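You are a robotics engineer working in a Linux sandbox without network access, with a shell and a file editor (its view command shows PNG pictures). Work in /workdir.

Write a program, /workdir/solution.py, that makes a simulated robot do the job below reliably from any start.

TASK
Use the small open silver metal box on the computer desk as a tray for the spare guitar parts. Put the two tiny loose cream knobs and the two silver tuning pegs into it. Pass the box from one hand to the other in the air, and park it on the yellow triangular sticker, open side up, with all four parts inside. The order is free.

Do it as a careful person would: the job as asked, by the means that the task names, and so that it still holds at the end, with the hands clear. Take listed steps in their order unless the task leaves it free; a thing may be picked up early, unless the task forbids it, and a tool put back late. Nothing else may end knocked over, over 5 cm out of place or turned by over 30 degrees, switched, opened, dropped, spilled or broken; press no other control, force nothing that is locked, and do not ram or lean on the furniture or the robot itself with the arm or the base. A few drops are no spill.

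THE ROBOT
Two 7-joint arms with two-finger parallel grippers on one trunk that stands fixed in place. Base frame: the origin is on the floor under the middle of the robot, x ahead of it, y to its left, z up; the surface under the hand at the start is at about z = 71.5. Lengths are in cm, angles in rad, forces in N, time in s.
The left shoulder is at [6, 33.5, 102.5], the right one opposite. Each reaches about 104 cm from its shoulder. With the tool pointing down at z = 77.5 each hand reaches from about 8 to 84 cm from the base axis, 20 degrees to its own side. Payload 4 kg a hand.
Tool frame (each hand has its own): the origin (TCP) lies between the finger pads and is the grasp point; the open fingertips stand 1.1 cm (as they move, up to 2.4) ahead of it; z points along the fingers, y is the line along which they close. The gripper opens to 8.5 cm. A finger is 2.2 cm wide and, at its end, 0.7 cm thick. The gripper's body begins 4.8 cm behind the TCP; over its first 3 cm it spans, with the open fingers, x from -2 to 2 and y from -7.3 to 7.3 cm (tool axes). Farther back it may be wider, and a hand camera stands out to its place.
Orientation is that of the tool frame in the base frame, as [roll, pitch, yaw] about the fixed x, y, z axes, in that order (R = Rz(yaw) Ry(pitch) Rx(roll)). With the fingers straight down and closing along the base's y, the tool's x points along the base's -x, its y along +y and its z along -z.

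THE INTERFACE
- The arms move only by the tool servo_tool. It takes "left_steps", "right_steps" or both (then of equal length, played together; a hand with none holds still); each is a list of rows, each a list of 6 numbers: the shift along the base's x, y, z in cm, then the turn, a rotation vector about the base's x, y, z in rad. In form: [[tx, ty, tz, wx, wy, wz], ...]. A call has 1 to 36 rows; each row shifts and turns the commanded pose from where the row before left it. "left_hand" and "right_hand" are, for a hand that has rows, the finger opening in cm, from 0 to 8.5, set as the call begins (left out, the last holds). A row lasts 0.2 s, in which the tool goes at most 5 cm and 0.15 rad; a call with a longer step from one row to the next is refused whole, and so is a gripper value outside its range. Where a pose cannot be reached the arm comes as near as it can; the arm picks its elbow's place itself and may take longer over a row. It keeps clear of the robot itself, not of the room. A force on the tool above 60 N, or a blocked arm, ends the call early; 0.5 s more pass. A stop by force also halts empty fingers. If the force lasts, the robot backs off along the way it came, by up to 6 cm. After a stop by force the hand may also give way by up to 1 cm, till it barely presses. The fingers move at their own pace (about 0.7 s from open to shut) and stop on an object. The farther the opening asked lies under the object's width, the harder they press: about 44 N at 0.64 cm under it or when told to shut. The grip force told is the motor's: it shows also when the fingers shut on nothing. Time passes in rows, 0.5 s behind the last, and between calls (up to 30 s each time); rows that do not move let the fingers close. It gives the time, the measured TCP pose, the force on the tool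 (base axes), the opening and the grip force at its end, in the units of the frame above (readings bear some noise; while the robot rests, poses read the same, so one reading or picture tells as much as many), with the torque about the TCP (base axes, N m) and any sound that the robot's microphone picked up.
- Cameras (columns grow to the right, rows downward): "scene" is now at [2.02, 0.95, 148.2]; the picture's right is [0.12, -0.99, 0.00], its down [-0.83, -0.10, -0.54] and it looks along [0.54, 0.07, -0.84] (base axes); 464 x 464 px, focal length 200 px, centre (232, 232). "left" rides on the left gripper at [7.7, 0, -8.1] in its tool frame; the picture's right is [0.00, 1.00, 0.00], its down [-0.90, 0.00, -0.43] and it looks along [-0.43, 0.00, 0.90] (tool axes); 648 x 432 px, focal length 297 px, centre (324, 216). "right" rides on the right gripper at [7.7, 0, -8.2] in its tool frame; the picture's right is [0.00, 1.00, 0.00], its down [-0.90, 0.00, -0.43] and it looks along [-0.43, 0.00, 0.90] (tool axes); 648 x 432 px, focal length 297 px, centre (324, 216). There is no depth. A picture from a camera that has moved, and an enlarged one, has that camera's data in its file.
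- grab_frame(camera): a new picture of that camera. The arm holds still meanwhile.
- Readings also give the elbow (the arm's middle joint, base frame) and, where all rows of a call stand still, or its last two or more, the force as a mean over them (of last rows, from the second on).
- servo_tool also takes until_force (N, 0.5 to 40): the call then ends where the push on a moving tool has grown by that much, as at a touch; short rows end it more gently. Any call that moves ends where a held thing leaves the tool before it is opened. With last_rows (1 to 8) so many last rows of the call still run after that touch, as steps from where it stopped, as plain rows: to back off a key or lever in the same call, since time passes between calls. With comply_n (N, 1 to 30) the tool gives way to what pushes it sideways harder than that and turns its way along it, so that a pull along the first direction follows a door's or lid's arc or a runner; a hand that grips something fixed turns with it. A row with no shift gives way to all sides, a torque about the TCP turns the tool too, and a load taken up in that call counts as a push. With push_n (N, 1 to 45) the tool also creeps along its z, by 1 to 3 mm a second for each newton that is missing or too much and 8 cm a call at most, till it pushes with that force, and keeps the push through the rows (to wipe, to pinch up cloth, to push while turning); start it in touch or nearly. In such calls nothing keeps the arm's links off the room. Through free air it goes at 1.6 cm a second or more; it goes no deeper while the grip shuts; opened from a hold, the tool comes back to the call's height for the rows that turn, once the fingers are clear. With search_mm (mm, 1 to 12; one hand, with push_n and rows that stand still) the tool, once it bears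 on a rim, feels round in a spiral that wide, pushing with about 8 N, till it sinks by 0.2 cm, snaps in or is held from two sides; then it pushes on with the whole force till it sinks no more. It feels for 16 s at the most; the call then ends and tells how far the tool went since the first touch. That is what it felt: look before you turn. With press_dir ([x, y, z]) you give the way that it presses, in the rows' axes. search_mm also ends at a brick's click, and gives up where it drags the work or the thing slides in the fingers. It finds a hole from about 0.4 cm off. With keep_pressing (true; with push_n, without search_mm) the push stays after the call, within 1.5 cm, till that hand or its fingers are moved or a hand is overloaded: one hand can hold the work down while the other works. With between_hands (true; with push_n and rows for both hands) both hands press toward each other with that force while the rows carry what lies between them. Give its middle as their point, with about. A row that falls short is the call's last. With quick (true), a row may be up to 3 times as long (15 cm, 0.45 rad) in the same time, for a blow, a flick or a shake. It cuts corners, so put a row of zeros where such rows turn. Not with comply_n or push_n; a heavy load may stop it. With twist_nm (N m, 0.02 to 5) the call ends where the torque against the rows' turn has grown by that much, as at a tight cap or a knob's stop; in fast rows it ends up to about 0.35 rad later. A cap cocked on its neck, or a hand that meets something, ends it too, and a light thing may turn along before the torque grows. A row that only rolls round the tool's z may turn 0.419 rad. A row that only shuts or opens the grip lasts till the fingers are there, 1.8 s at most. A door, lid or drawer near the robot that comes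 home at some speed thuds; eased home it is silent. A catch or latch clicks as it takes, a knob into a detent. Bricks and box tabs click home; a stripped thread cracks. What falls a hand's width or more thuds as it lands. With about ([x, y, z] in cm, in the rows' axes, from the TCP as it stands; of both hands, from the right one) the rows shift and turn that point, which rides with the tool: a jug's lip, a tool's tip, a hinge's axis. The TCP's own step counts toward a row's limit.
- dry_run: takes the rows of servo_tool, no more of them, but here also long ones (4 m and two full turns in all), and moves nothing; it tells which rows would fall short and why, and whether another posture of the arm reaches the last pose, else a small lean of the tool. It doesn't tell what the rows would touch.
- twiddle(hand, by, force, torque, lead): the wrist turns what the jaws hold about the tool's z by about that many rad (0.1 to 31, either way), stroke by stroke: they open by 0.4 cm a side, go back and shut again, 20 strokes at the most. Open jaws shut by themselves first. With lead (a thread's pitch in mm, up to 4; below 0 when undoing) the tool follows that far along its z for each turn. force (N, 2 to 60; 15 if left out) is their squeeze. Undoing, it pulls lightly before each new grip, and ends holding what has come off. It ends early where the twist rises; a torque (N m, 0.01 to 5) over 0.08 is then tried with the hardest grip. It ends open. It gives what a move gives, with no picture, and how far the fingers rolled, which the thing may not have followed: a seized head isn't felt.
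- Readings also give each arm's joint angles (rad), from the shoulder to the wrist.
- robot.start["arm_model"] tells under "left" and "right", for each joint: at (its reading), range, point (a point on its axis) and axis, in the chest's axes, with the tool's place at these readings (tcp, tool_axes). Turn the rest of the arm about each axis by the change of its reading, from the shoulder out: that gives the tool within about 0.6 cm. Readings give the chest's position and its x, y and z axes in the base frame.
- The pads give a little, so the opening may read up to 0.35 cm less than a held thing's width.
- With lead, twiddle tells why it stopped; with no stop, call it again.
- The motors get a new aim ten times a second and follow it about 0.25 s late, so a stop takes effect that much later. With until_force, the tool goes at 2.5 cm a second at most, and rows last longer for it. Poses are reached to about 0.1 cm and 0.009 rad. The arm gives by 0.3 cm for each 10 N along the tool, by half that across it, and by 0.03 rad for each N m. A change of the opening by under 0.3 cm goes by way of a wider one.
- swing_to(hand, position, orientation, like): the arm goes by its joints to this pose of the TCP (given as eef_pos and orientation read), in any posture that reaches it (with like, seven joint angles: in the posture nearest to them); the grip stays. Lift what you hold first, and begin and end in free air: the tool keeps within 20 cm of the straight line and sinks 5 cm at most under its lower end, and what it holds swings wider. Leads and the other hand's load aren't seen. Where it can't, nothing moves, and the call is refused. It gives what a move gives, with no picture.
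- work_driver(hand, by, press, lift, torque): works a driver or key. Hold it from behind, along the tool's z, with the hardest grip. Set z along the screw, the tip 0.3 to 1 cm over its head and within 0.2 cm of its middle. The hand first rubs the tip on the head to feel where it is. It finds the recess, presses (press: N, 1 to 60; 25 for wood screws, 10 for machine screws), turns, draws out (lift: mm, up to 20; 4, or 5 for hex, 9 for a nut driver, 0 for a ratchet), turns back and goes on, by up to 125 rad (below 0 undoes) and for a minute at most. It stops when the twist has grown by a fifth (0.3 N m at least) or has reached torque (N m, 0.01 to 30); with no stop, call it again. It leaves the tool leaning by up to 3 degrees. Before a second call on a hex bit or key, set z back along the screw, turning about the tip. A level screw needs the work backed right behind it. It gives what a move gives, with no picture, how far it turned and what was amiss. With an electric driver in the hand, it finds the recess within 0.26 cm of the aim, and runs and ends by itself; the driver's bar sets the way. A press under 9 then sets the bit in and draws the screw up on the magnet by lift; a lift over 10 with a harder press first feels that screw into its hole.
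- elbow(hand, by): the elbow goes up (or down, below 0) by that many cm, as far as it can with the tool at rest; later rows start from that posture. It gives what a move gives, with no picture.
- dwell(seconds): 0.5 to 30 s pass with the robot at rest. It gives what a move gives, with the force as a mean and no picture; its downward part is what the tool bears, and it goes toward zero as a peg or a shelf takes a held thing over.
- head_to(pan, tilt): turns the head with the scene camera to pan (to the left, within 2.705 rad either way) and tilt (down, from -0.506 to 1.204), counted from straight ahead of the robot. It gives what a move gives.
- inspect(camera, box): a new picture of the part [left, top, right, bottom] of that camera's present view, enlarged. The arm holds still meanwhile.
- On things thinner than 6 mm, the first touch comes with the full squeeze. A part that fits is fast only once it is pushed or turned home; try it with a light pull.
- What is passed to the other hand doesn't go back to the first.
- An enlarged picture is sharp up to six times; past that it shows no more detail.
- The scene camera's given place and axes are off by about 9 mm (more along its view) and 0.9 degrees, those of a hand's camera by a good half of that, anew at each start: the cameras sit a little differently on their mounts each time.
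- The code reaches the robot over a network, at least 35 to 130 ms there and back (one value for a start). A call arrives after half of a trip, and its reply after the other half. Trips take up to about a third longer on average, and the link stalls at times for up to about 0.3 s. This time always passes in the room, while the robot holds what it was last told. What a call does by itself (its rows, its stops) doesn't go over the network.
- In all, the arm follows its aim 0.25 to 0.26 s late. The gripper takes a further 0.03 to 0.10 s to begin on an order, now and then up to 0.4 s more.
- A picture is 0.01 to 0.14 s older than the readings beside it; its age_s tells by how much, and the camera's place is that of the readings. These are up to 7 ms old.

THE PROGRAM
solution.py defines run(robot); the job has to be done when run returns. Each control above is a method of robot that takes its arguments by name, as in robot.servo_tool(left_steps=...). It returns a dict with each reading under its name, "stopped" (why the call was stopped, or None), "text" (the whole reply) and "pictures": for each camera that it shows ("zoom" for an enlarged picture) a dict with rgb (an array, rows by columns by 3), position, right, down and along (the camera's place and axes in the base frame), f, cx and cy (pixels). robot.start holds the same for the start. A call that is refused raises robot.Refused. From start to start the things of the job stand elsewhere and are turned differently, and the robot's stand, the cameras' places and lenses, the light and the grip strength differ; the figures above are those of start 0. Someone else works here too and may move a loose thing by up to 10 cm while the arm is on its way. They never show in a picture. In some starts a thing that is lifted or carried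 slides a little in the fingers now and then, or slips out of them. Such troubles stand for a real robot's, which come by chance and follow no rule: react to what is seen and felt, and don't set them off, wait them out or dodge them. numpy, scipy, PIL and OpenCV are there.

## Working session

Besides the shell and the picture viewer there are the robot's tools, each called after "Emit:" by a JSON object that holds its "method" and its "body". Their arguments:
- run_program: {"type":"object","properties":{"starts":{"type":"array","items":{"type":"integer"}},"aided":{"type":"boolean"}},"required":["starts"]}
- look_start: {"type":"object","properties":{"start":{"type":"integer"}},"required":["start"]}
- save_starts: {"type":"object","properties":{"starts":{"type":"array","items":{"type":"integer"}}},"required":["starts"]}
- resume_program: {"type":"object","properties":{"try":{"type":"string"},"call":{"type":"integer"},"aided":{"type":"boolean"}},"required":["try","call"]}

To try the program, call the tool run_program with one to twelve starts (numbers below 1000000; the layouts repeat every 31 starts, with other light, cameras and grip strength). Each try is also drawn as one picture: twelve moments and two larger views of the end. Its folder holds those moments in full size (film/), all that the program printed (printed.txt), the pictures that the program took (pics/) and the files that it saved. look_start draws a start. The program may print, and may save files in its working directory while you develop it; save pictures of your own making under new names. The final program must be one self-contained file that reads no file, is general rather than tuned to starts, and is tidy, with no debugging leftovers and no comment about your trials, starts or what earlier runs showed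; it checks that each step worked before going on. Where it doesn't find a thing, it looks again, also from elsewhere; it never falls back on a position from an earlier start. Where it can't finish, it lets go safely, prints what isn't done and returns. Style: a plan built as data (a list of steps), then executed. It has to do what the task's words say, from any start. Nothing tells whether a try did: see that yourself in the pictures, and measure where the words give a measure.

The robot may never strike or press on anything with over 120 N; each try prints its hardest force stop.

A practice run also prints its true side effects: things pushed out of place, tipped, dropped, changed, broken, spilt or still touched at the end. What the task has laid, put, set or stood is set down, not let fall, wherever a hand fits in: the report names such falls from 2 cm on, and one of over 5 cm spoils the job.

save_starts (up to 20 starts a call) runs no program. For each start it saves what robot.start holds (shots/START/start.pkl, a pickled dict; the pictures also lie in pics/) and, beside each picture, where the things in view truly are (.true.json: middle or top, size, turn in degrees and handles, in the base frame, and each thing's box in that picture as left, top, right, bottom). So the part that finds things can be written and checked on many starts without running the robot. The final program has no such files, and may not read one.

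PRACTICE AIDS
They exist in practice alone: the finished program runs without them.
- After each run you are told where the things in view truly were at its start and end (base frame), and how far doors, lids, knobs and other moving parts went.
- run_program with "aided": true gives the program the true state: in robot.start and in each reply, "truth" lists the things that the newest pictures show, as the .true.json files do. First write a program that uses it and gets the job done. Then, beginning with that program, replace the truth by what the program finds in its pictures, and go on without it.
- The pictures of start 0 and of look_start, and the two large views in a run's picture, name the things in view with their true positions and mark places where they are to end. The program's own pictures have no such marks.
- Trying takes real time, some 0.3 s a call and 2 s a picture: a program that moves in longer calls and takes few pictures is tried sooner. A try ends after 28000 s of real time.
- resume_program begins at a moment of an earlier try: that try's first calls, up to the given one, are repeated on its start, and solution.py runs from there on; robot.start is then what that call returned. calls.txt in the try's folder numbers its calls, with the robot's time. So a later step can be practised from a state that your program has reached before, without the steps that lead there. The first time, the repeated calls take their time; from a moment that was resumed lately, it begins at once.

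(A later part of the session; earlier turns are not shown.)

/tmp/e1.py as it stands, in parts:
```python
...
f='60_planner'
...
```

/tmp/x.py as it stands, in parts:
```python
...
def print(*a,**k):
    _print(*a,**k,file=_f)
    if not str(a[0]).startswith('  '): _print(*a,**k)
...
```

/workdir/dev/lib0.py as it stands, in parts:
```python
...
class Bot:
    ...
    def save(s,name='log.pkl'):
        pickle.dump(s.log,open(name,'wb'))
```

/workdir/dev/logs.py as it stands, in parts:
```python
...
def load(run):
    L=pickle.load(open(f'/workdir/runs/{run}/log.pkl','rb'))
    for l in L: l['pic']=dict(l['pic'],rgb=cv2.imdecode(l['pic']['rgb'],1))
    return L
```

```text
truly, at the end (base frame, cm): spare guitar knob middle [41.0, 40.5, 72.9], turned 44.0 degrees; open pedal shell middle [39.3, 36.8, 73.4], turned -25.0 degrees; spare guitar knob middle [40.2, 38.7, 72.9], turned 17.0 degrees; spare tuning peg middle [38.1, 34.4, 73.5], turned 156.0 degrees; spare tuning peg middle [39.3, 36.3, 73.5], turned 162.0 degrees; triangle sticker middle [40.4, 37.9, 71.5], turned -104.0 degrees; control key middle [55.9, 30.9, 73.6], slid to -0.0 (shut 0.0, open 0.3); mug middle [53.0, 65.0, 80.7], turned -90.0 degrees; function key middle [56.0, 28.6, 73.6], slid to -0.0 (shut 0.0, open 0.3); shift key middle [57.8, 30.0, 73.7], slid to -0.0 (shut 0.0, open 0.3); alt key middle [56.1, 26.3, 73.6], slid to -0.0 (shut 0.0, open 0.3); string packet middle [42.0, 74.0, 76.3], turned -73.0 degrees; caps lock key middle [59.6, 30.5, 73.8], slid to -0.0 (shut 0.0, open 0.3); letter z key middle [57.9, 27.1, 73.7], slid to -0.0 (shut 0.0, open 0.3); microphone boom middle [44.1, -18.3, 95.0], turned to -0.0 degrees (shut 0.0, open 40.0); letter x key middle [57.9, 25.2, 73.7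], slid to -0.0 (shut 0.0, open 0.3)
truly, parts that move: square monitor power button slides from 0 (shut) to 2 (open) mm: -0 at the start, -0 to -0 on the way, -0 at the end; aerial receiver power button slides from 0 (shut) to 2 (open) mm: -0 at the start, -0 to -0 on the way, -0 at the end; space key slides from 0 (shut) to 3 (open) mm: -0 at the start, -0 to -0 on the way, -0 at the end; alt key slides from 0 (shut) to 3 (open) mm: -0 at the start, -0 to -0 on the way, -0 at the end; letter b key slides from 0 (shut) to 3 (open) mm: -0 at the start, -0 to -0 on the way, -0 at the end; letter v key slides from 0 (shut) to 3 (open) mm: -0 at the start, -0 to -0 on the way, -0 at the end; letter n key slides from 0 (shut) to 3 (open) mm: -0 at the start, -0 to -0 on the way, -0 at the end; near tote catch turns from 0 (shut) to 60 (open) degrees: -0 at the start, -0 to -0 on the way, -0 at the end
trouble in 'park the box on the sticker': the box met something above the desk
trouble in 'put the second peg into the box': the peg slipped out of the left hand
trouble in 'put the second peg into the box': the left hand shut to 0.00 cm at the peg
the box stands on the sticker with all four parts in it

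start 165: the program ran to its end; ended at 482 s after 211 calls; force stops 0; side effects: none; picture: runs/031_start165/film.png
truly, at the start (base frame, cm): spare guitar knob middle [60.3, -34.4, 82.3], turned -90.0 degrees; open pedal shell middle [38.6, 11.5, 73.3], turned -29.0 degrees; spare guitar knob middle [59.8, -36.1, 82.3], turned -90.0 degrees; spare tuning peg middle [33.8, 26.2, 73.0], turned 121.0 degrees; spare tuning peg middle [42.0, 0.4, 73.0], turned -142.0 degrees; triangle sticker middle [45.1, 33.2, 71.5], turned -90.0 degrees; microphone boom middle [39.1, -23.3, 95.0], turned to -0.0 degrees (shut 0.0, open 40.0); square monitor screen middle [66.4, -32.3, 100.8], turned to -0.1 degrees (shut -2.0, open 15.0); guitar pick middle [54.7, -23.0, 80.1], turned 10.0 degrees; guitar pick middle [57.1, -20.1, 80.1], turned -70.0 degrees; wireless microphone middle [38.2, -0.4, 91.1], turned -90.0 degrees; ballpoint pen middle [61.5, -28.0, 80.4], turned -36.0 degrees; pen cap middle [58.7, -31.8, 80.4], turned -36.0 degrees; caps lock key middle [54.6, 25.5, 73.8], slid to -0.0 (shut 0.0, open 0.3); tab key middle [56.4, 25.8, 74.0], slid to -0.0 (shut 0.0, open 0.3); shift key middle [52.8, 25.0, 73.7], slid to -0.0 (shut 0.0, open 0.3)
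truly, at the end (base frame, cm): spare guitar knob middle [46.8, 36.7, 72.9], turned 31.0 degrees; open pedal shell middle [44.2, 33.5, 73.4], turned -39.0 degrees; spare guitar knob middle [45.5, 34.9, 72.9], turned 3.0 degrees; spare tuning peg middle [42.5, 31.3, 73.5], turned 147.0 degrees; spare tuning peg middle [43.8, 33.0, 73.5], turned -44.0 degrees; triangle sticker middle [45.1, 33.2, 71.5], turned -90.0 degrees; microphone boom middle [39.1, -23.3, 95.0], turned to -0.0 degrees (shut 0.0, open 40.0); microphone stand middle [38.0, -39.7, 88.7], turned -90.0 degrees; mug middle [48.0, 60.0, 80.7], turned -90.0 degrees; soda can middle [57.2, -50.5, 85.1], turned -95.0 degrees; string packet middle [37.0, 69.0, 76.3], turned -73.0 degrees; screw clamp middle [30.3, -38.8, 70.5], turned -82.0 degrees
truly, parts that move: microphone boom turns from 0 (shut) to 40 (open) degrees: -0 at the start, -0 to -0 on the way, -0 at the end; square monitor screen turns from -2 (shut) to 15 (open) degrees: -0.1 at the start, -0.1 to -0.1 on the way, -0.1 at the end; caps lock key slides from 0 (shut) to 3 (open) mm: -0 at the start, -0 to -0 on the way, -0 at the end; tab key slides from 0 (shut) to 3 (open) mm: -0 at the start, -0 to -0 on the way, -0 at the end; shift key slides from 0 (shut) to 3 (open) mm: -0 at the start, -0 to -0 on the way, -0 at the end; square monitor power button slides from 0 (shut) to 2 (open) mm: -0 at the start, -0 to -0 on the way, -0 at the end; keypad enter key slides from 0 (shut) to 3 (open) mm: -0 at the start, -0 to -0 on the way, -0 at the end; lamp neck turns from -5 (shut) to 12 (open) degrees: 0 at the start, 0 to 0 on the way, 0 at the end
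the box stands on the sticker with all four parts in it

start 166: the program ran to its end; ended at 433 s after 205 calls; force stops 0; side effects: none; picture: runs/031_start166/film.png
truly, at the start (base frame, cm): spare guitar knob middle [65.3, -34.4, 82.3], turned -90.0 degrees; open pedal shell middle [42.6, 9.5, 73.3], turned 104.0 degrees; spare guitar knob middle [64.8, -36.1, 82.3], turned -90.0 degrees; spare tuning peg middle [47.8, 22.4, 73.0], turned 17.0 degrees; spare tuning peg middle [40.0, -1.2, 73.0], turned -24.0 degrees; triangle sticker middle [43.8, 34.8, 71.5], turned -88.0 degrees; microphone boom middle [44.1, -23.3, 95.0], turned to -0.0 degrees (shut 0.0, open 40.0); wireless microphone middle [43.2, -0.4, 91.1], turned -90.0 degrees; guitar pick middle [59.7, -23.0, 80.1], turned 10.0 degrees; square monitor screen middle [71.4, -32.3, 100.8], turned to -0.1 degrees (shut -2.0, open 15.0); guitar pick middle [62.1, -20.1, 80.1], turned -70.0 degrees; ballpoint pen middle [66.5, -28.0, 80.4], turned -36.0 degrees; pen cap middle [63.7, -31.8, 80.4], turned -36.0 degrees; keypad enter key middle [58.3, -13.0, 73.5], slid to -0.0 (shut 0.0, open 0.3); keypad period key middle [57.3, -11.2, 73.5], slid to -0.0 (shut 0.0, open 0.3); keypad three key middle [59.1, -11.1, 73.6], slid to -0.0 (shut 0.0, open 0.3)
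truly, at the end (base frame, cm): spare guitar knob middle [44.4, 38.1, 72.9], turned 41.0 degrees; open pedal shell middle [42.6, 34.6, 73.4], turned 152.0 degrees; spare guitar knob middle [43.5, 36.3, 72.9], turned 12.0 degrees; spare tuning peg middle [40.9, 31.8, 73.5], turned -27.0 degrees; spare tuning peg middle [42.4, 34.3, 73.5], turned 156.0 degrees; triangle sticker middle [43.8, 34.8, 71.5], turned -88.0 degrees; mug middle [53.0, 60.0, 80.7], turned -90.0 degrees; control key middle [55.9, 25.9, 73.6], slid to -0.0 (shut 0.0, open 0.3); string packet middle [42.0, 69.0, 76.3], turned -73.0 degrees; microphone boom middle [44.1, -23.3, 95.0], turned to -0.0 degrees (shut 0.0, open 40.0); function key middle [56.0, 23.6, 73.6], slid to -0.0 (shut 0.0, open 0.3); shift key middle [57.8, 25.0, 73.7], slid to -0.0 (shut 0.0, open 0.3); alt key middle [56.1, 21.3, 73.6], slid to -0.0 (shut 0.0, open 0.3); caps lock key middle [59.6, 25.5, 73.8], slid to -0.0 (shut 0.0, open 0.3); letter z key middle [57.9, 22.1, 73.7], slid to -0.0 (shut 0.0, open 0.3); letter a key middle [59.7, 23.0, 73.8], slid to -0.0 (shut 0.0, open 0.3)
truly, parts that move: microphone boom turns from 0 (shut) to 40 (open) degrees: -0 at the start, -0 to -0 on the way, -0 at the end; square monitor screen turns from -2 (shut) to 15 (open) degrees: -0.1 at the start, -0.1 to -0.1 on the way, -0.1 at the end; keypad enter key slides from 0 (shut) to 3 (open) mm: -0 at the start, -0 to -0 on the way, -0 at the end; keypad period key slides from 0 (shut) to 3 (open) mm: -0 at the start, -0 to -0 on the way, -0 at the end; keypad three key slides from 0 (shut) to 3 (open) mm: -0 at the start, -0 to -0 on the way, -0 at the end; square monitor power button slides from 0 (shut) to 2 (open) mm: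 -0 at the start, -0 to -0 on the way, -0 at the end; lamp neck turns from -5 (shut) to 12 (open) degrees: 0 at the start, 0 to 0 on the way, 0 at the end; alt key slides from 0 (shut) to 3 (open) mm: -0 at the start, -0 to -0 on the way, -0 at the end
the box stands on the sticker with all four parts in it

start 167: the program ran to its end; ended at 526 s after 222 calls; force stops 0; side effects: none; picture: runs/031_start167/film.png
truly, at the start (base frame, cm): spare guitar knob middle [70.3, -34.4, 82.3], turned -90.0 degrees; open pedal shell middle [44.3, 7.0, 73.3], turned 164.0 degrees; spare guitar knob middle [69.8, -36.1, 82.3], turned -90.0 degrees; spare tuning peg middle [51.4, 21.7, 73.0], turned -65.0 degrees; spare tuning peg middle [45.7, -12.4, 73.0], turned 37.0 degrees; triangle sticker middle [44.4, 34.5, 71.5], turned 84.0 degrees; wireless microphone middle [48.2, -0.4, 91.1], turned -90.0 degrees; soda can middle [67.2, -50.5, 85.1], turned -95.0 degrees; microphone stand middle [48.0, -39.7, 88.7], turned -90.0 degrees; microphone boom middle [49.1, -23.3, 95.0], turned to -0.0 degrees (shut 0.0, open 40.0); aerial receiver power button middle [69.4, -73.4, 75.3], slid to -0.0 (shut 0.0, open 0.2); space key middle [61.4, 14.5, 73.5], slid to -0.0 (shut 0.0, open 0.3); second alt key middle [61.6, 7.7, 73.5], slid to -0.0 (shut 0.0, open 0.3); letter n key middle [63.2, 13.0, 73.7], slid to -0.0 (shut 0.0, open 0.3); letter b key middle [63.2, 14.8, 73.7], slid to -0.0 (shut 0.0, open 0.3); alt key middle [61.1, 21.3, 73.6], slid to -0.0 (shut 0.0, open 0.3)
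truly, at the end (base frame, cm): spare guitar knob middle [47.9, 38.2, 72.9], turned 39.0 degrees; open pedal shell middle [45.7, 34.6, 73.4], turned 149.0 degrees; spare guitar knob middle [46.6, 36.3, 72.9], turned 10.0 degrees; spare tuning peg middle [45.4, 33.9, 73.5], turned -19.0 degrees; spare tuning peg middle [44.3, 32.0, 73.5], turned 160.0 degrees; triangle sticker middle [44.4, 34.5, 71.5], turned 84.0 degrees; mug middle [58.0, 60.0, 80.7], turned -90.0 degrees; string packet middle [47.0, 69.0, 76.3], turned -73.0 degrees; control key middle [60.9, 25.9, 73.6], slid to -0.0 (shut 0.0, open 0.3); function key middle [61.0, 23.6, 73.6], slid to -0.0 (shut 0.0, open 0.3); shift key middle [62.8, 25.0, 73.7], slid to -0.0 (shut 0.0, open 0.3); alt key middle [61.1, 21.3, 73.6], slid to -0.0 (shut 0.0, open 0.3); microphone boom middle [49.1, -23.3, 95.0], turned to -0.0 degrees (shut 0.0, open 40.0); caps lock key middle [64.6, 25.5, 73.8], slid to -0.0 (shut 0.0, open 0.3); letter z key middle [62.9, 22.1, 73.7], slid to -0.0 (shut 0.0, open 0.3); letter a key middle [64.7, 23.0, 73.8], slid to -0.0 (shut 0.0, open 0.3)
truly, parts that move: microphone boom turns from 0 (shut) to 40 (open) degrees: -0 at the start, -0 to -0 on the way, -0 at the end; aerial receiver power button slides from 0 (shut) to 2 (open) mm: -0 at the start, -0 to -0 on the way, -0 at the end; space key slides from 0 (shut) to 3 (open) mm: -0 at the start, -0 to -0 on the way, -0 at the end; second alt key slides from 0 (shut) to 3 (open) mm: -0 at the start, -0 to -0 on the way, -0 at the end; letter n key slides from 0 (shut) to 3 (open) mm: -0 at the start, -0 to -0 on the way, -0 at the end; letter b key slides from 0 (shut) to 3 (open) mm: -0 at the start, -0 to -0 on the way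, -0 at the end; alt key slides from 0 (shut) to 3 (open) mm: -0 at the start, -0 to -0 on the way, -0 at the end; near tote catch turns from 0 (shut) to 60 (open) degrees: -0 at the start, -0 to -0 on the way, -0 at the end
trouble in 'put the first peg into the box': the peg is no longer where it was seen
the box stands on the sticker with all four parts in it

start 168: the program ran to its end; ended at 528 s after 221 calls; force stops 0; side effects: none; picture: runs/031_start168/film.png
truly, at the start (base frame, cm): open pedal shell middle [45.2, 7.9, 73.3], turned 175.0 degrees; spare tuning peg middle [47.3, 23.7, 73.0], turned -91.0 degrees; spare tuning peg middle [42.2, -25.7, 73.0], turned 80.0 degrees; triangle sticker middle [44.9, 35.1, 71.5], turned 175.0 degrees; wireless microphone middle [48.2, -0.4, 91.1], turned -90.0 degrees; space key middle [61.4, 14.5, 73.5], slid to -0.0 (shut 0.0, open 0.3); alt key middle [61.1, 21.3, 73.6], slid to -0.0 (shut 0.0, open 0.3); function key middle [61.0, 23.6, 73.6], slid to -0.0 (shut 0.0, open 0.3); letter v key middle [63.1, 16.6, 73.7], slid to -0.0 (shut 0.0, open 0.3); letter b key middle [63.2, 14.8, 73.7], slid to -0.0 (shut 0.0, open 0.3); letter c key middle [63.0, 18.4, 73.7], slid to -0.0 (shut 0.0, open 0.3); letter n key middle [63.2, 13.0, 73.7], slid to -0.0 (shut 0.0, open 0.3); second alt key middle [61.6, 7.7, 73.5], slid to -0.0 (shut 0.0, open 0.3); letter x key middle [62.9, 20.2, 73.7], slid to -0.0 (shut 0.0, open 0.3); letter m key middle [63.3, 11.1, 73.7], slid to -0.0 (shut 0.0, open 0.3); soda can middle [67.2, -50.5, 85.1], turned -95.0 degrees
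truly, at the end (base frame, cm): spare guitar knob middle [47.0, 40.3, 72.9], turned 39.0 degrees; open pedal shell middle [45.1, 36.5, 73.4], turned 151.0 degrees; spare guitar knob middle [45.9, 38.3, 72.9], turned 12.0 degrees; spare tuning peg middle [43.3, 33.7, 73.5], turned -27.0 degrees; spare tuning peg middle [44.9, 36.1, 73.5], turned 147.0 degrees; triangle sticker middle [44.9, 35.1, 71.5], turned 175.0 degrees; mug middle [58.0, 60.0, 80.7], turned -90.0 degrees; string packet middle [47.0, 69.0, 76.3], turned -73.0 degrees; control key middle [60.9, 25.9, 73.6], slid to -0.0 (shut 0.0, open 0.3); microphone boom middle [49.1, -23.3, 95.0], turned to -0.0 degrees (shut 0.0, open 40.0); function key middle [61.0, 23.6, 73.6], slid to -0.0 (shut 0.0, open 0.3); shift key middle [62.8, 25.0, 73.7], slid to -0.0 (shut 0.0, open 0.3); alt key middle [61.1, 21.3, 73.6], slid to -0.0 (shut 0.0, open 0.3); caps lock key middle [64.6, 25.5, 73.8], slid to -0.0 (shut 0.0, open 0.3); letter z key middle [62.9, 22.1, 73.7], slid to -0.0 (shut 0.0, open 0.3); letter a key middle [64.7, 23.0, 73.8], slid to -0.0 (shut 0.0, open 0.3)
truly, parts that move: space key slides from 0 (shut) to 3 (open) mm: -0 at the start, -0 to -0 on the way, -0 at the end; alt key slides from 0 (shut) to 3 (open) mm: -0 at the start, -0 to -0 on the way, -0 at the end; function key slides from 0 (shut) to 3 (open) mm: -0 at the start, -0 to -0 on the way, -0 at the end; letter v key slides from 0 (shut) to 3 (open) mm: -0 at the start, -0 to -0 on the way, -0 at the end; letter b key slides from 0 (shut) to 3 (open) mm: -0 at the start, -0 to -0 on the way, -0 at the end; letter c key slides from 0 (shut) to 3 (open) mm: -0 at the start, -0 to -0 on the way, -0 at the end; letter n key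 slides from 0 (shut) to 3 (open) mm: -0 at the start, -0 to -0 on the way, -0 at the end; second alt key slides from 0 (shut) to 3 (open) mm: -0 at the start, -0 to -0 on the way, -0 at the end
the box stands on the sticker with all four parts in it

start 169: the program ran to its end; ended at 473 s after 211 calls; force stops 0; side effects: none; picture: runs/031_start169/film.png
truly, at the start (base frame, cm): spare guitar knob middle [70.3, -34.4, 82.3], turned -90.0 degrees; open pedal shell middle [46.0, -1.2, 73.3], turned -2.0 degrees; spare guitar knob middle [69.8, -36.1, 82.3], turned -90.0 degrees; spare tuning peg middle [49.8, 22.8, 73.0], turned -111.0 degrees; spare tuning peg middle [48.9, -20.5, 73.0], turned -101.0 degrees; triangle sticker middle [55.1, 33.2, 71.5], turned -90.0 degrees; wireless microphone middle [48.2, -0.4, 91.1], turned -90.0 degrees; space key middle [61.4, 14.5, 73.5], slid to -0.0 (shut 0.0, open 0.3); second alt key middle [61.6, 7.7, 73.5], slid to -0.0 (shut 0.0, open 0.3); letter n key middle [63.2, 13.0, 73.7], slid to -0.0 (shut 0.0, open 0.3); letter b key middle [63.2, 14.8, 73.7], slid to -0.0 (shut 0.0, open 0.3); alt key middle [61.1, 21.3, 73.6], slid to -0.0 (shut 0.0, open 0.3); letter m key middle [63.3, 11.1, 73.7], slid to -0.0 (shut 0.0, open 0.3); system key middle [61.7, 5.4, 73.5], slid to -0.0 (shut 0.0, open 0.3); letter v key middle [63.1, 16.6, 73.7], slid to -0.0 (shut 0.0, open 0.3); microphone boom middle [49.1, -23.3, 95.0], turned to -0.0 degrees (shut 0.0, open 40.0)
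truly, at the end (base frame, cm): spare guitar knob middle [56.0, 36.3, 72.9], turned 35.0 degrees; open pedal shell middle [53.6, 32.9, 73.4], turned 144.0 degrees; spare guitar knob middle [54.6, 34.3, 72.9], turned 6.0 degrees; spare tuning peg middle [51.7, 30.1, 73.5], turned -52.0 degrees; spare tuning peg middle [53.2, 32.6, 73.5], turned -35.0 degrees; triangle sticker middle [55.1, 33.2, 71.5], turned -90.0 degrees; control key middle [60.9, 25.9, 73.6], slid to -0.0 (shut 0.0, open 0.3); mug middle [58.0, 60.0, 80.7], turned -90.0 degrees; function key middle [61.0, 23.6, 73.6], slid to -0.0 (shut 0.0, open 0.3); shift key middle [62.8, 25.0, 73.7], slid to -0.0 (shut 0.0, open 0.3); caps lock key middle [64.6, 25.5, 73.8], slid to -0.0 (shut 0.0, open 0.3); alt key middle [61.1, 21.3, 73.6], slid to -0.0 (shut 0.0, open 0.3); letter z key middle [62.9, 22.1, 73.7], slid to -0.0 (shut 0.0, open 0.3); tab key middle [66.4, 25.8, 74.0], slid to -0.0 (shut 0.0, open 0.3); letter a key middle [64.7, 23.0, 73.8], slid to -0.0 (shut 0.0, open 0.3); letter x key middle [62.9, 20.2, 73.7], slid to -0.0 (shut 0.0, open 0.3)
truly, parts that move: space key slides from 0 (shut) to 3 (open) mm: -0 at the start, -0 to -0 on the way, -0 at the end; second alt key slides from 0 (shut) to 3 (open) mm: -0 at the start, -0 to -0 on the way, -0 at the end; letter n key slides from 0 (shut) to 3 (open) mm: -0 at the start, -0 to -0 on the way, -0 at the end; letter b key slides from 0 (shut) to 3 (open) mm: -0 at the start, -0 to -0 on the way, -0 at the end; alt key slides from 0 (shut) to 3 (open) mm: -0 at the start, -0 to -0 on the way, -0 at the end; letter m key slides from 0 (shut) to 3 (open) mm: -0 at the start, -0 to -0 on the way, -0 at the end; system key slides from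 0 (shut) to 3 (open) mm: -0 at the start, -0 to -0 on the way, -0 at the end; letter v key slides from 0 (shut) to 3 (open) mm: -0 at the start, -0 to -0 on the way, -0 at the end
the box stands on the sticker with all four parts in it

start 170: the program ran to its end; ended at 502 s after 204 calls; force stops 0; side effects: none; picture: runs/031_start170/film.png
truly, at the start (base frame, cm): spare guitar knob middle [70.3, -34.4, 82.3], turned -90.0 degrees; open pedal shell middle [47.7, 7.4, 73.3], turned -179.0 degrees; spare guitar knob middle [69.8, -36.1, 82.3], turned -90.0 degrees; spare tuning peg middle [43.6, 18.8, 73.0], turned 18.0 degrees; spare tuning peg middle [44.4, -14.8, 73.0], turned -7.0 degrees; triangle sticker middle [47.5, 34.2, 71.5], turned 152.0 degrees; microphone boom middle [49.1, -23.3, 95.0], turned to -0.0 degrees (shut 0.0, open 40.0); wireless microphone middle [48.2, -0.4, 91.1], turned -90.0 degrees; alt key middle [61.1, 21.3, 73.6], slid to -0.0 (shut 0.0, open 0.3); function key middle [61.0, 23.6, 73.6], slid to -0.0 (shut 0.0, open 0.3); space key middle [61.4, 14.5, 73.5], slid to -0.0 (shut 0.0, open 0.3); letter x key middle [62.9, 20.2, 73.7], slid to -0.0 (shut 0.0, open 0.3); letter c key middle [63.0, 18.4, 73.7], slid to -0.0 (shut 0.0, open 0.3); letter z key middle [62.9, 22.1, 73.7], slid to -0.0 (shut 0.0, open 0.3); control key middle [60.9, 25.9, 73.6], slid to -0.0 (shut 0.0, open 0.3); letter v key middle [63.1, 16.6, 73.7], slid to -0.0 (shut 0.0, open 0.3)
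truly, at the end (base frame, cm): spare guitar knob middle [50.0, 38.7, 72.9], turned 38.0 degrees; open pedal shell middle [48.0, 35.2, 73.4], turned 148.0 degrees; spare guitar knob middle [48.8, 37.0, 72.9], turned 11.0 degrees; spare tuning peg middle [46.5, 32.7, 73.5], turned 168.0 degrees; spare tuning peg middle [47.3, 35.0, 73.5], turned 155.0 degrees; triangle sticker middle [47.5, 34.2, 71.5], turned 152.0 degrees; mug middle [58.0, 60.0, 80.7], turned -90.0 degrees; string packet middle [47.0, 69.0, 76.3], turned -73.0 degrees; control key middle [60.9, 25.9, 73.6], slid to -0.0 (shut 0.0, open 0.3); function key middle [61.0, 23.6, 73.6], slid to -0.0 (shut 0.0, open 0.3); shift key middle [62.8, 25.0, 73.7], slid to -0.0 (shut 0.0, open 0.3); alt key middle [61.1, 21.3, 73.6], slid to -0.0 (shut 0.0, open 0.3); caps lock key middle [64.6, 25.5, 73.8], slid to -0.0 (shut 0.0, open 0.3); letter z key middle [62.9, 22.1, 73.7], slid to -0.0 (shut 0.0, open 0.3); microphone boom middle [49.1, -23.3, 95.0], turned to -0.0 degrees (shut 0.0, open 40.0); tab key middle [66.4, 25.8, 74.0], slid to -0.0 (shut 0.0, open 0.3)
truly, parts that move: microphone boom turns from 0 (shut) to 40 (open) degrees: -0 at the start, -0 to -0 on the way, -0 at the end; alt key slides from 0 (shut) to 3 (open) mm: -0 at the start, -0 to -0 on the way, -0 at the end; function key slides from 0 (shut) to 3 (open) mm: -0 at the start, -0 to -0 on the way, -0 at the end; space key slides from 0 (shut) to 3 (open) mm: -0 at the start, -0 to -0 on the way, -0 at the end; letter x key slides from 0 (shut) to 3 (open) mm: -0 at the start, -0 to -0 on the way, -0 at the end; letter c key slides from 0 (shut) to 3 (open) mm: -0 at the start, -0 to -0 on the way, -0 at the end; letter z key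 slides from 0 (shut) to 3 (open) mm: -0 at the start, -0 to -0 on the way, -0 at the end; control key slides from 0 (shut) to 3 (open) mm: -0 at the start, -0 to -0 on the way, -0 at the end
the box stands on the sticker with all four parts in it

start 171: the program ran to its end; ended at 504 s after 219 calls; force stops 0; side effects: none; picture: runs/031_start171/film.png
truly, at the start (base frame, cm): open pedal shell middle [58.7, 12.8, 73.3], turned -175.0 degrees; spare tuning peg middle [61.4, 26.8, 73.0], turned -68.0 degrees; spare tuning peg middle [61.0, -2.9, 73.0], turned -137.0 degrees; triangle sticker middle [55.6, 40.8, 71.5], turned -2.0 degrees; wireless microphone middle [58.2, 9.6, 91.1], turned -90.0 degrees; space key middle [71.3, 24.5, 73.5], slid to -0.0 (shut 0.0, open 0.3); alt key middle [71.1, 31.3, 73.6], slid to -0.0 (shut 0.0, open 0.3); second alt key middle [71.6, 17.7, 73.5], slid to -0.0 (shut 0.0, open 0.3); letter b key middle [73.2, 24.8, 73.7], slid to -0.0 (shut 0.0, open 0.3); letter n key middle [73.2, 23.0, 73.7], slid to -0.0 (shut 0.0, open 0.3); letter v key middle [73.1, 26.6, 73.7], slid to -0.0 (shut 0.0, open 0.3); function key middle [71.0, 33.6, 73.6], slid to -0.0 (shut 0.0, open 0.3); system key middle [71.7, 15.4, 73.5], slid to -0.0 (shut 0.0, open 0.3); letter m key middle [73.3, 21.2, 73.7], slid to -0.0 (shut 0.0, open 0.3); letter c key middle [73.0, 28.4, 73.7], slid to -0.0 (shut 0.0, open 0.3); comma key middle [73.4, 19.3, 73.7], slid to -0.0 (shut 0.0, open 0.3)
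truly, at the end (base frame, cm): spare guitar knob middle [57.8, 43.2, 72.9], turned 26.0 degrees; open pedal shell middle [55.5, 39.7, 73.4], turned 146.0 degrees; spare guitar knob middle [56.2, 41.1, 72.9], turned 8.0 degrees; spare tuning peg middle [53.6, 36.9, 73.5], turned -38.0 degrees; spare tuning peg middle [55.4, 39.3, 73.5], turned 147.0 degrees; triangle sticker middle [55.6, 40.8, 71.5], turned -1.0 degrees; control key middle [70.9, 35.9, 73.6], slid to -0.0 (shut 0.0, open 0.3); function key middle [71.0, 33.6, 73.6], slid to -0.0 (shut 0.0, open 0.3); shift key middle [72.8, 35.0, 73.7], slid to -0.0 (shut 0.0, open 0.3); alt key middle [71.1, 31.3, 73.6], slid to -0.0 (shut 0.0, open 0.3); mug middle [68.0, 70.0, 80.7], turned -90.0 degrees; letter z key middle [72.9, 32.1, 73.7], slid to -0.0 (shut 0.0, open 0.3); caps lock key middle [74.6, 35.5, 73.8], slid to -0.0 (shut 0.0, open 0.3); letter x key middle [72.9, 30.3, 73.7], slid to -0.0 (shut 0.0, open 0.3); letter a key middle [74.7, 33.0, 73.8], slid to -0.0 (shut 0.0, open 0.3); tab key middle [76.4, 35.8, 74.0], slid to -0.0 (shut 0.0, open 0.3)
truly, parts that move: space key slides from 0 (shut) to 3 (open) mm: -0 at the start, -0 to -0 on the way, -0 at the end; alt key slides from 0 (shut) to 3 (open) mm: -0 at the start, -0 to -0 on the way, -0 at the end; second alt key slides from 0 (shut) to 3 (open) mm: -0 at the start, -0 to -0 on the way, -0 at the end; letter b key slides from 0 (shut) to 3 (open) mm: -0 at the start, -0 to -0 on the way, -0 at the end; letter n key slides from 0 (shut) to 3 (open) mm: -0 at the start, -0 to -0 on the way, -0 at the end; letter v key slides from 0 (shut) to 3 (open) mm: -0 at the start, -0 to -0 on the way, -0 at the end; function key slides from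 0 (shut) to 3 (open) mm: -0 at the start, -0 to -0 on the way, -0 at the end; system key slides from 0 (shut) to 3 (open) mm: -0 at the start, -0 to -0 on the way, -0 at the end
the box stands on the sticker with all four parts in it

start 172: the program ran to its end; ended at 466 s after 207 calls; force stops 0; side effects: none; picture: runs/031_start172/film.png
truly, at the start (base frame, cm): spare guitar knob middle [70.3, -34.4, 82.3], turned -90.0 degrees; open pedal shell middle [46.3, 8.7, 73.3], turned 24.0 degrees; spare tuning peg middle [42.4, 19.1, 73.0], turned -104.0 degrees; spare tuning peg middle [44.1, -4.7, 73.0], turned -69.0 degrees; triangle sticker middle [47.8, 29.3, 71.5], turned 173.0 degrees; microphone boom middle [49.1, -23.3, 95.0], turned to -0.0 degrees (shut 0.0, open 40.0); wireless microphone middle [48.2, -0.4, 91.1], turned -90.0 degrees; guitar pick middle [64.7, -23.0, 80.1], turned 10.0 degrees; guitar pick middle [67.1, -20.1, 80.1], turned -70.0 degrees; square monitor screen middle [76.4, -32.3, 100.8], turned to -0.1 degrees (shut -2.0, open 15.0); pen cap middle [68.7, -31.8, 80.4], turned -36.0 degrees; ballpoint pen middle [71.5, -28.0, 80.4], turned -36.0 degrees; keypad enter key middle [63.3, -13.0, 73.5], slid to -0.0 (shut 0.0, open 0.3); keypad period key middle [62.3, -11.2, 73.5], slid to -0.0 (shut 0.0, open 0.3); keypad three key middle [64.1, -11.1, 73.6], slid to -0.0 (shut 0.0, open 0.3); keypad zero key middle [62.2, -8.5, 73.5], slid to -0.0 (shut 0.0, open 0.3)
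truly, at the end (base frame, cm): spare guitar knob middle [50.4, 33.6, 72.9], turned 38.0 degrees; open pedal shell middle [48.2, 30.4, 73.4], turned -33.0 degrees; spare guitar knob middle [49.1, 31.9, 72.9], turned 8.0 degrees; spare tuning peg middle [46.2, 27.6, 73.5], turned -48.0 degrees; spare tuning peg middle [47.6, 29.8, 73.5], turned -51.0 degrees; triangle sticker middle [47.8, 29.3, 71.5], turned 173.0 degrees; control key middle [60.9, 25.9, 73.6], slid to -0.0 (shut 0.0, open 0.3); function key middle [61.0, 23.6, 73.6], slid to -0.0 (shut 0.0, open 0.3); shift key middle [62.8, 25.0, 73.7], slid to -0.0 (shut 0.0, open 0.3); alt key middle [61.1, 21.3, 73.6], slid to -0.0 (shut 0.0, open 0.3); mug middle [58.0, 60.0, 80.7], turned -90.0 degrees; caps lock key middle [64.6, 25.5, 73.8], slid to -0.0 (shut 0.0, open 0.3); letter z key middle [62.9, 22.1, 73.7], slid to -0.0 (shut 0.0, open 0.3); letter x key middle [62.9, 20.2, 73.7], slid to -0.0 (shut 0.0, open 0.3); letter a key middle [64.7, 23.0, 73.8], slid to -0.0 (shut 0.0, open 0.3); tab key middle [66.4, 25.8, 74.0], slid to -0.0 (shut 0.0, open 0.3)
truly, parts that move: microphone boom turns from 0 (shut) to 40 (open) degrees: -0 at the start, -0 to -0 on the way, -0 at the end; square monitor screen turns from -2 (shut) to 15 (open) degrees: -0.1 at the start, -0.1 to -0.1 on the way, -0.1 at the end; keypad enter key slides from 0 (shut) to 3 (open) mm: -0 at the start, -0 to -0 on the way, -0 at the end; keypad period key slides from 0 (shut) to 3 (open) mm: -0 at the start, -0 to -0 on the way, -0 at the end; keypad three key slides from 0 (shut) to 3 (open) mm: -0 at the start, -0 to -0 on the way, -0 at the end; keypad zero key slides from 0 (shut) to 3 (open) mm: -0 at the start, -0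 to -0 on the way, -0 at the end; square monitor power button slides from 0 (shut) to 2 (open) mm: -0 at the start, -0 to -0 on the way, -0 at the end; control key slides from 0 (shut) to 3 (open) mm: -0 at the start, -0 to -0 on the way, -0 at the end
the box stands on the sticker with all four parts in it
```

```bash
cd /workdir; cat > /tmp/v2.py <<'EOF'
import sys,glob,json,numpy as np
sys.path.insert(0,'dev'); from ver import ver
from PIL import Image,ImageDraw
D={
161:((48.6,33,73.4),-43,(50.1,33.2),[(51.5,35.8,72.9),(49.6,34,72.9),(46.7,30.6,73.5),(48.4,32.6,73.5)]),
162:((53.6,33,73.4),144,(55.1,33.2),[(55.9,36.3,72.9),(54.8,34.5,72.9),(51.9,30.5,73.5),(53.3,32.6,73.5)]),
163:((48.8,38.1,73.4),139,(50.1,38.2),[(49.6,38.8,72.9),(51,40.7,72.9),(46.4,35.6,73.5),(48.2,37.4,73.5)]),
164:((39.3,36.8,73.4),-25,(40.4,37.9),[(41,40.5,72.9),(40.2,38.7,72.9),(38.1,34.4,73.5),(39.3,36.3,73.5)]),
165:((44.2,33.5,73.4),-39,(45.1,33.2),[(46.8,36.7,72.9),(45.5,34.9,72.9),(42.5,31.3,73.5),(43.8,33,73.5)]),
166:((42.6,34.6,73.4),152,(43.8,34.8),[(44.4,38.1,72.9),(43.5,36.3,72.9),(40.9,31.8,73.5),(42.4,34.3,73.5)]),
167:((45.7,34.6,73.4),149,(44.4,34.5),[(47.9,38.2,72.9),(46.6,36.3,72.9),(45.4,33.9,73.5),(44.3,32,73.5)]),
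168:((45.1,36.5,73.4),151,(44.9,35.1),[(47,40.3,72.9),(45.9,38.3,72.9),(43.3,33.7,73.5),(44.9,36.1,73.5)]),
169:((53.6,32.9,73.4),144,(55.1,33.2),[(56,36.3,72.9),(54.6,34.3,72.9),(51.7,30.1,73.5),(53.2,32.6,73.5)]),
170:((48,35.2,73.4),148,(47.5,34.2),[(50,38.7,72.9),(48.8,37,72.9),(46.5,32.7,73.5),(47.3,35,73.5)]),
171:((55.5,39.7,73.4),146,(55.6,40.8),[(57.8,43.2,72.9),(56.2,41.1,72.9),(53.6,36.9,73.5),(55.4,39.3,73.5)]),
172:((48.2,30.4,73.4),-33,(47.8,29.3),[(50.4,33.6,72.9),(49.1,31.9,72.9),(46.2,27.6,73.5),(47.6,29.8,73.5)]),
}
ver(D)
def crop(f,p,R,label):
    j=json.load(open(f[:-4]+'.json')); v=np.array(p)-j['position']; z=v@j['along']; u,w=j['cx']+j['f']*(v@j['right'])/z,j['cy']+j['f']*(v@j['down'])/z; r=R*j['f']/z
    im=Image.open(f).convert('RGB').crop((u-r,w-r,u+r,w+r)).resize((300,300),Image.LANCZOS); ImageDraw.Draw(im).text((3,3),label,fill=(0,255,0)); return np.array(im)
tiles=[crop(sorted(glob.glob(f'runs/031_start{s}/pics/*_left.png')+glob.glob(f'runs/031_start{s}/pics/*_right.png'))[-1],(*d[0][:2],73),9.5,str(s)) for s,d in D.items()]
Image.fromarray(np.vstack([np.hstack(tiles[i:i+4]) for i in (0,4,8)])).save('/tmp/ends2.png')
F=sorted(glob.glob('runs/031_start164/pics/*.png')); print([f.split('/')[-1][:-4] for f in F])
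EOF
python3 /tmp/v2.py; sed -n '30,125p' runs/031_start164/calls.txt | awk '{printf "%s:%s:%s ",$1,$2,substr($4,1,4)}'
```

```text
161 box-sticker 1.5 z 73.4 max across 0.2 along 4.0 h 2.0
162 box-sticker 1.5 z 73.4 max across 0.1 along 4.0 h 2.0
163 box-sticker 1.3 z 73.4 max across 0.2 along 3.5 h 2.0
164 box-sticker 1.6 z 73.4 max across 0.2 along 4.1 h 2.0
165 box-sticker 0.9 z 73.4 max across 0.1 along 4.1 h 2.0
166 box-sticker 1.2 z 73.4 max across 0.2 along 3.9 h 2.0
167 box-sticker 1.3 z 73.4 max across 0.1 along 4.2 h 2.0
168 box-sticker 1.4 z 73.4 max across 0.2 along 4.2 h 2.0
169 box-sticker 1.5 z 73.4 max across 0.1 along 4.2 h 2.0
170 box-sticker 1.1 z 73.4 max across 0.5 along 4.0 h 2.0
171 box-sticker 1.1 z 73.4 max across 0.2 along 4.2 h 2.0
172 box-sticker 1.2 z 73.4 max across 0.2 along 3.9 h 2.0
['000_left', '000_right', '000_scene', '004_scene', '005_left', '006_right', '010_left', '013_left', '015_left', '018_left', '023_right', '030_right', '037_right', '039_right', '045_right', '047_right', '055_right', '076_left', '083_right', '111_right', '112_right', '140_left', '148_zoom', '180_right', '186_zoom', '187_right', '192_right', '193_zoom', '196_zoom', '228_right', '233_zoom', '234_right', '242_zoom', '253_left', '258_zoom', '259_left', '265_zoom', '283_right', '285_right', '286_zoom', '296_zoom', '312_right', '314_right', '315_zoom', '324_zoom', '348_left', '353_zoom', '354_left', '359_left', '362_left', '363_left']
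30:61.1:swin 31:61.1:grab 32:70.7:swin 33:73.7:swin 34:76.0:swin 35:76.0:grab 36:78.9:swin 37:78.9:grab 38:111.8:swin 39:115.1:swin 40:118.1:swin 41:120.8:swin 42:121.8:swin 43:121.8:grab 44:124.6:serv 45:126.8:serv 46:128.1:serv 47:129.7:serv 48:135.3:swin 49:137.1:swin 50:138.3:swin 51:139.9:swin 52:141.4:swin 53:143.8:swin 54:145.4:swin 55:147.2:swin 56:148.1:swin 57:154.6:swin 58:158.4:swin 59:158.5:grab 60:161.0:serv 61:163.3:serv 62:165.0:serv 63:166.2:serv 64:167.9:serv 65:168.0:grab 66:173.7:swin 67:176.6:swin 68:179.2:swin 69:182.1:swin 70:194.4:swin 71:198.2:swin 72:199.9:swin 73:201.6:swin 74:202.7:swin 75:203.9:swin 76:205.9:swin 77:207.2:swin 78:208.2:swin 79:209.1:swin 80:210.1:serv 81:211.2:serv 82:212.3:serv 83:213.2:serv 84:219.6:swin 85:222.1:swin 86:224.1:swin 87:226.1:swin 88:228.4:swin 89:228.4:grab 90:228.5:grab 91:236.2:swin 92:237.5:swin 93:238.6:swin 94:239.9:swin 95:241.7:swin 96:244.0:swin 97:245.8:swin 98:248.3:swin 99:249.6:swin 100:251.2:swin 101:252.8:swin 102:262.4:swin 103:264.3:swin 104:266.3:swin 105:269.0:swin 106:271.4:swin 107:273.4:swin 108:274.4:swin 109:275.4:serv 110:278.8:serv 111:279.8:serv 112:281.0:serv 113:282.7:serv 114:282.8:grab 115:292.2:swin 116:293.9:swin 117:295.4:serv 118:302.7:swin 119:307.0:swin 120:307.9:swin 121:308.0:insp 122:310.5:serv 123:312.7:serv 124:314.0:serv 125:315.0:serv 
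```

View /tmp/ends2.png

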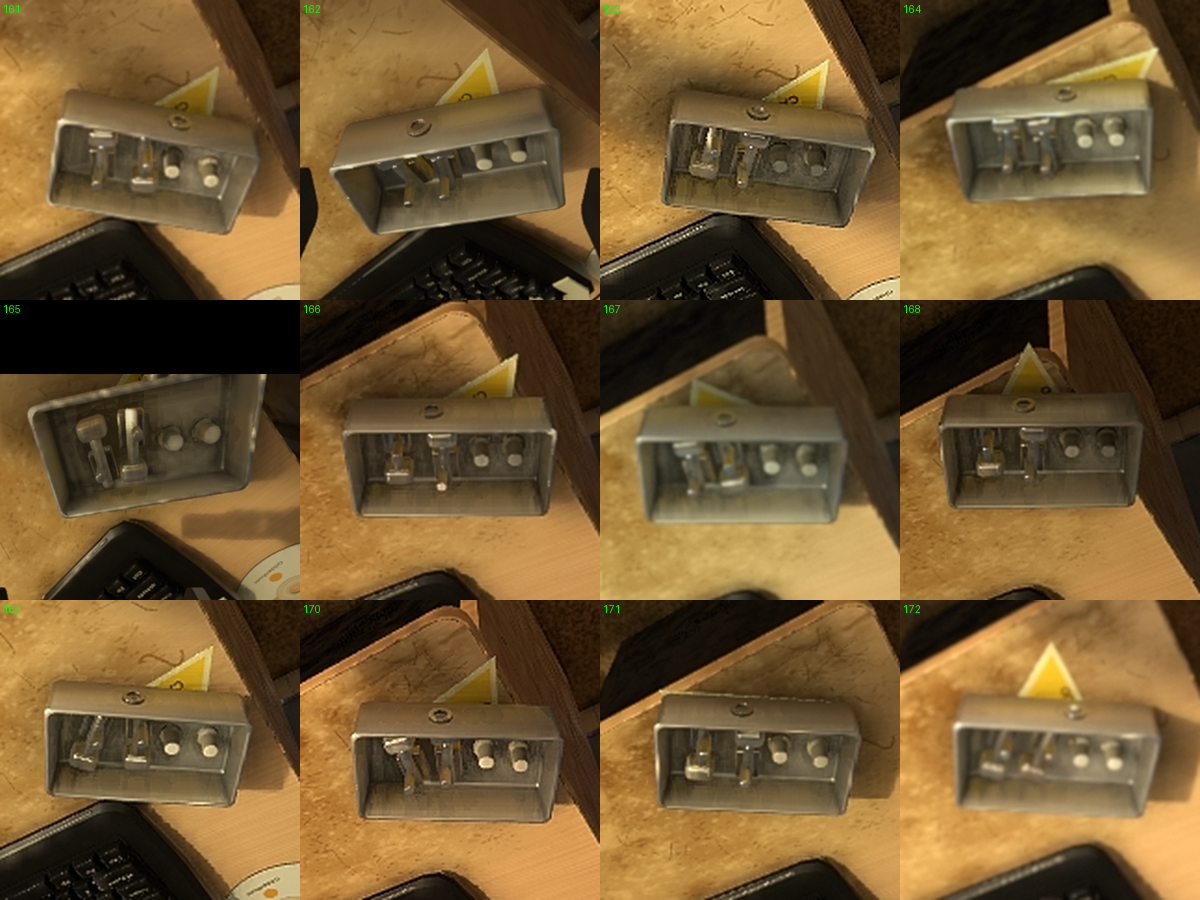

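```bash
cd /workdir; python3 - <<'EOF'
from PIL import Image,ImageDraw
import numpy as np
T=[]
for n in ('076_left','083_right','111_right','112_right'):
    im=Image.open(f'runs/031_start164/pics/{n}.png').convert('RGB'); ImageDraw.Draw(im).text((3,3),n,fill=(0,255,0)); T.append(np.array(im))
Image.fromarray(np.vstack([np.hstack(T[:2]),np.hstack(T[2:])])).save('/tmp/b164.png')
EOF
cmp solution.py runs/031_start172/solution.py && cmp solution.py runs/030_start149/solution.py && echo same; cat runs/03[01]_start*/printed.txt | sed -E "s/trouble in '[^']*': //; s/[0-9]\.[0-9]+/N/" | sort | uniq -c
```

```text
same
      1 the box is no longer where it was seen
      1 the box met something above the desk
     24 the box stands on the sticker with all four parts in it
      5 the knob slipped out of the right hand
      4 the left hand shut to N cm at the peg
      1 the peg is no longer where it was seen
      4 the peg slipped out of the left hand
      1 the right hand shut to N cm at the knob
```

View /tmp/b164.png

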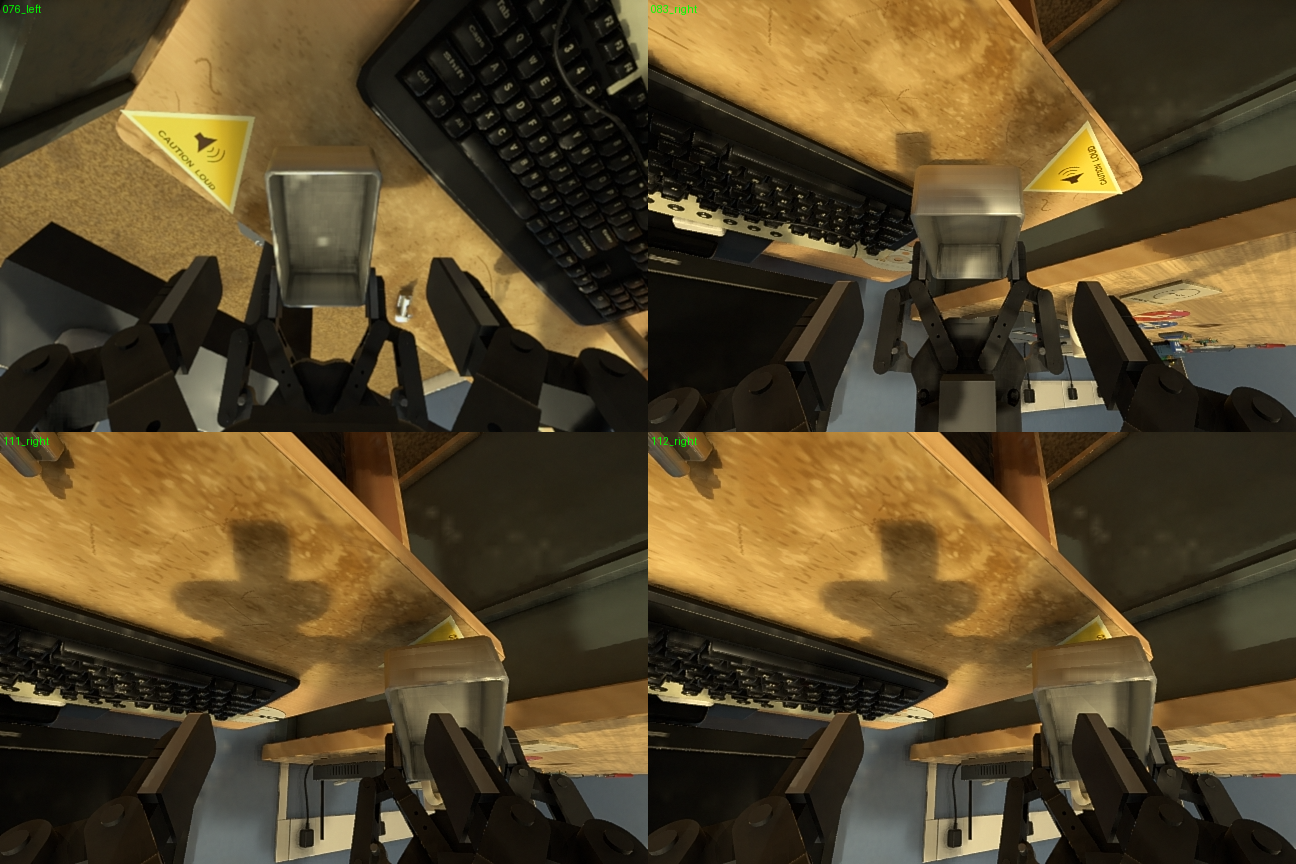

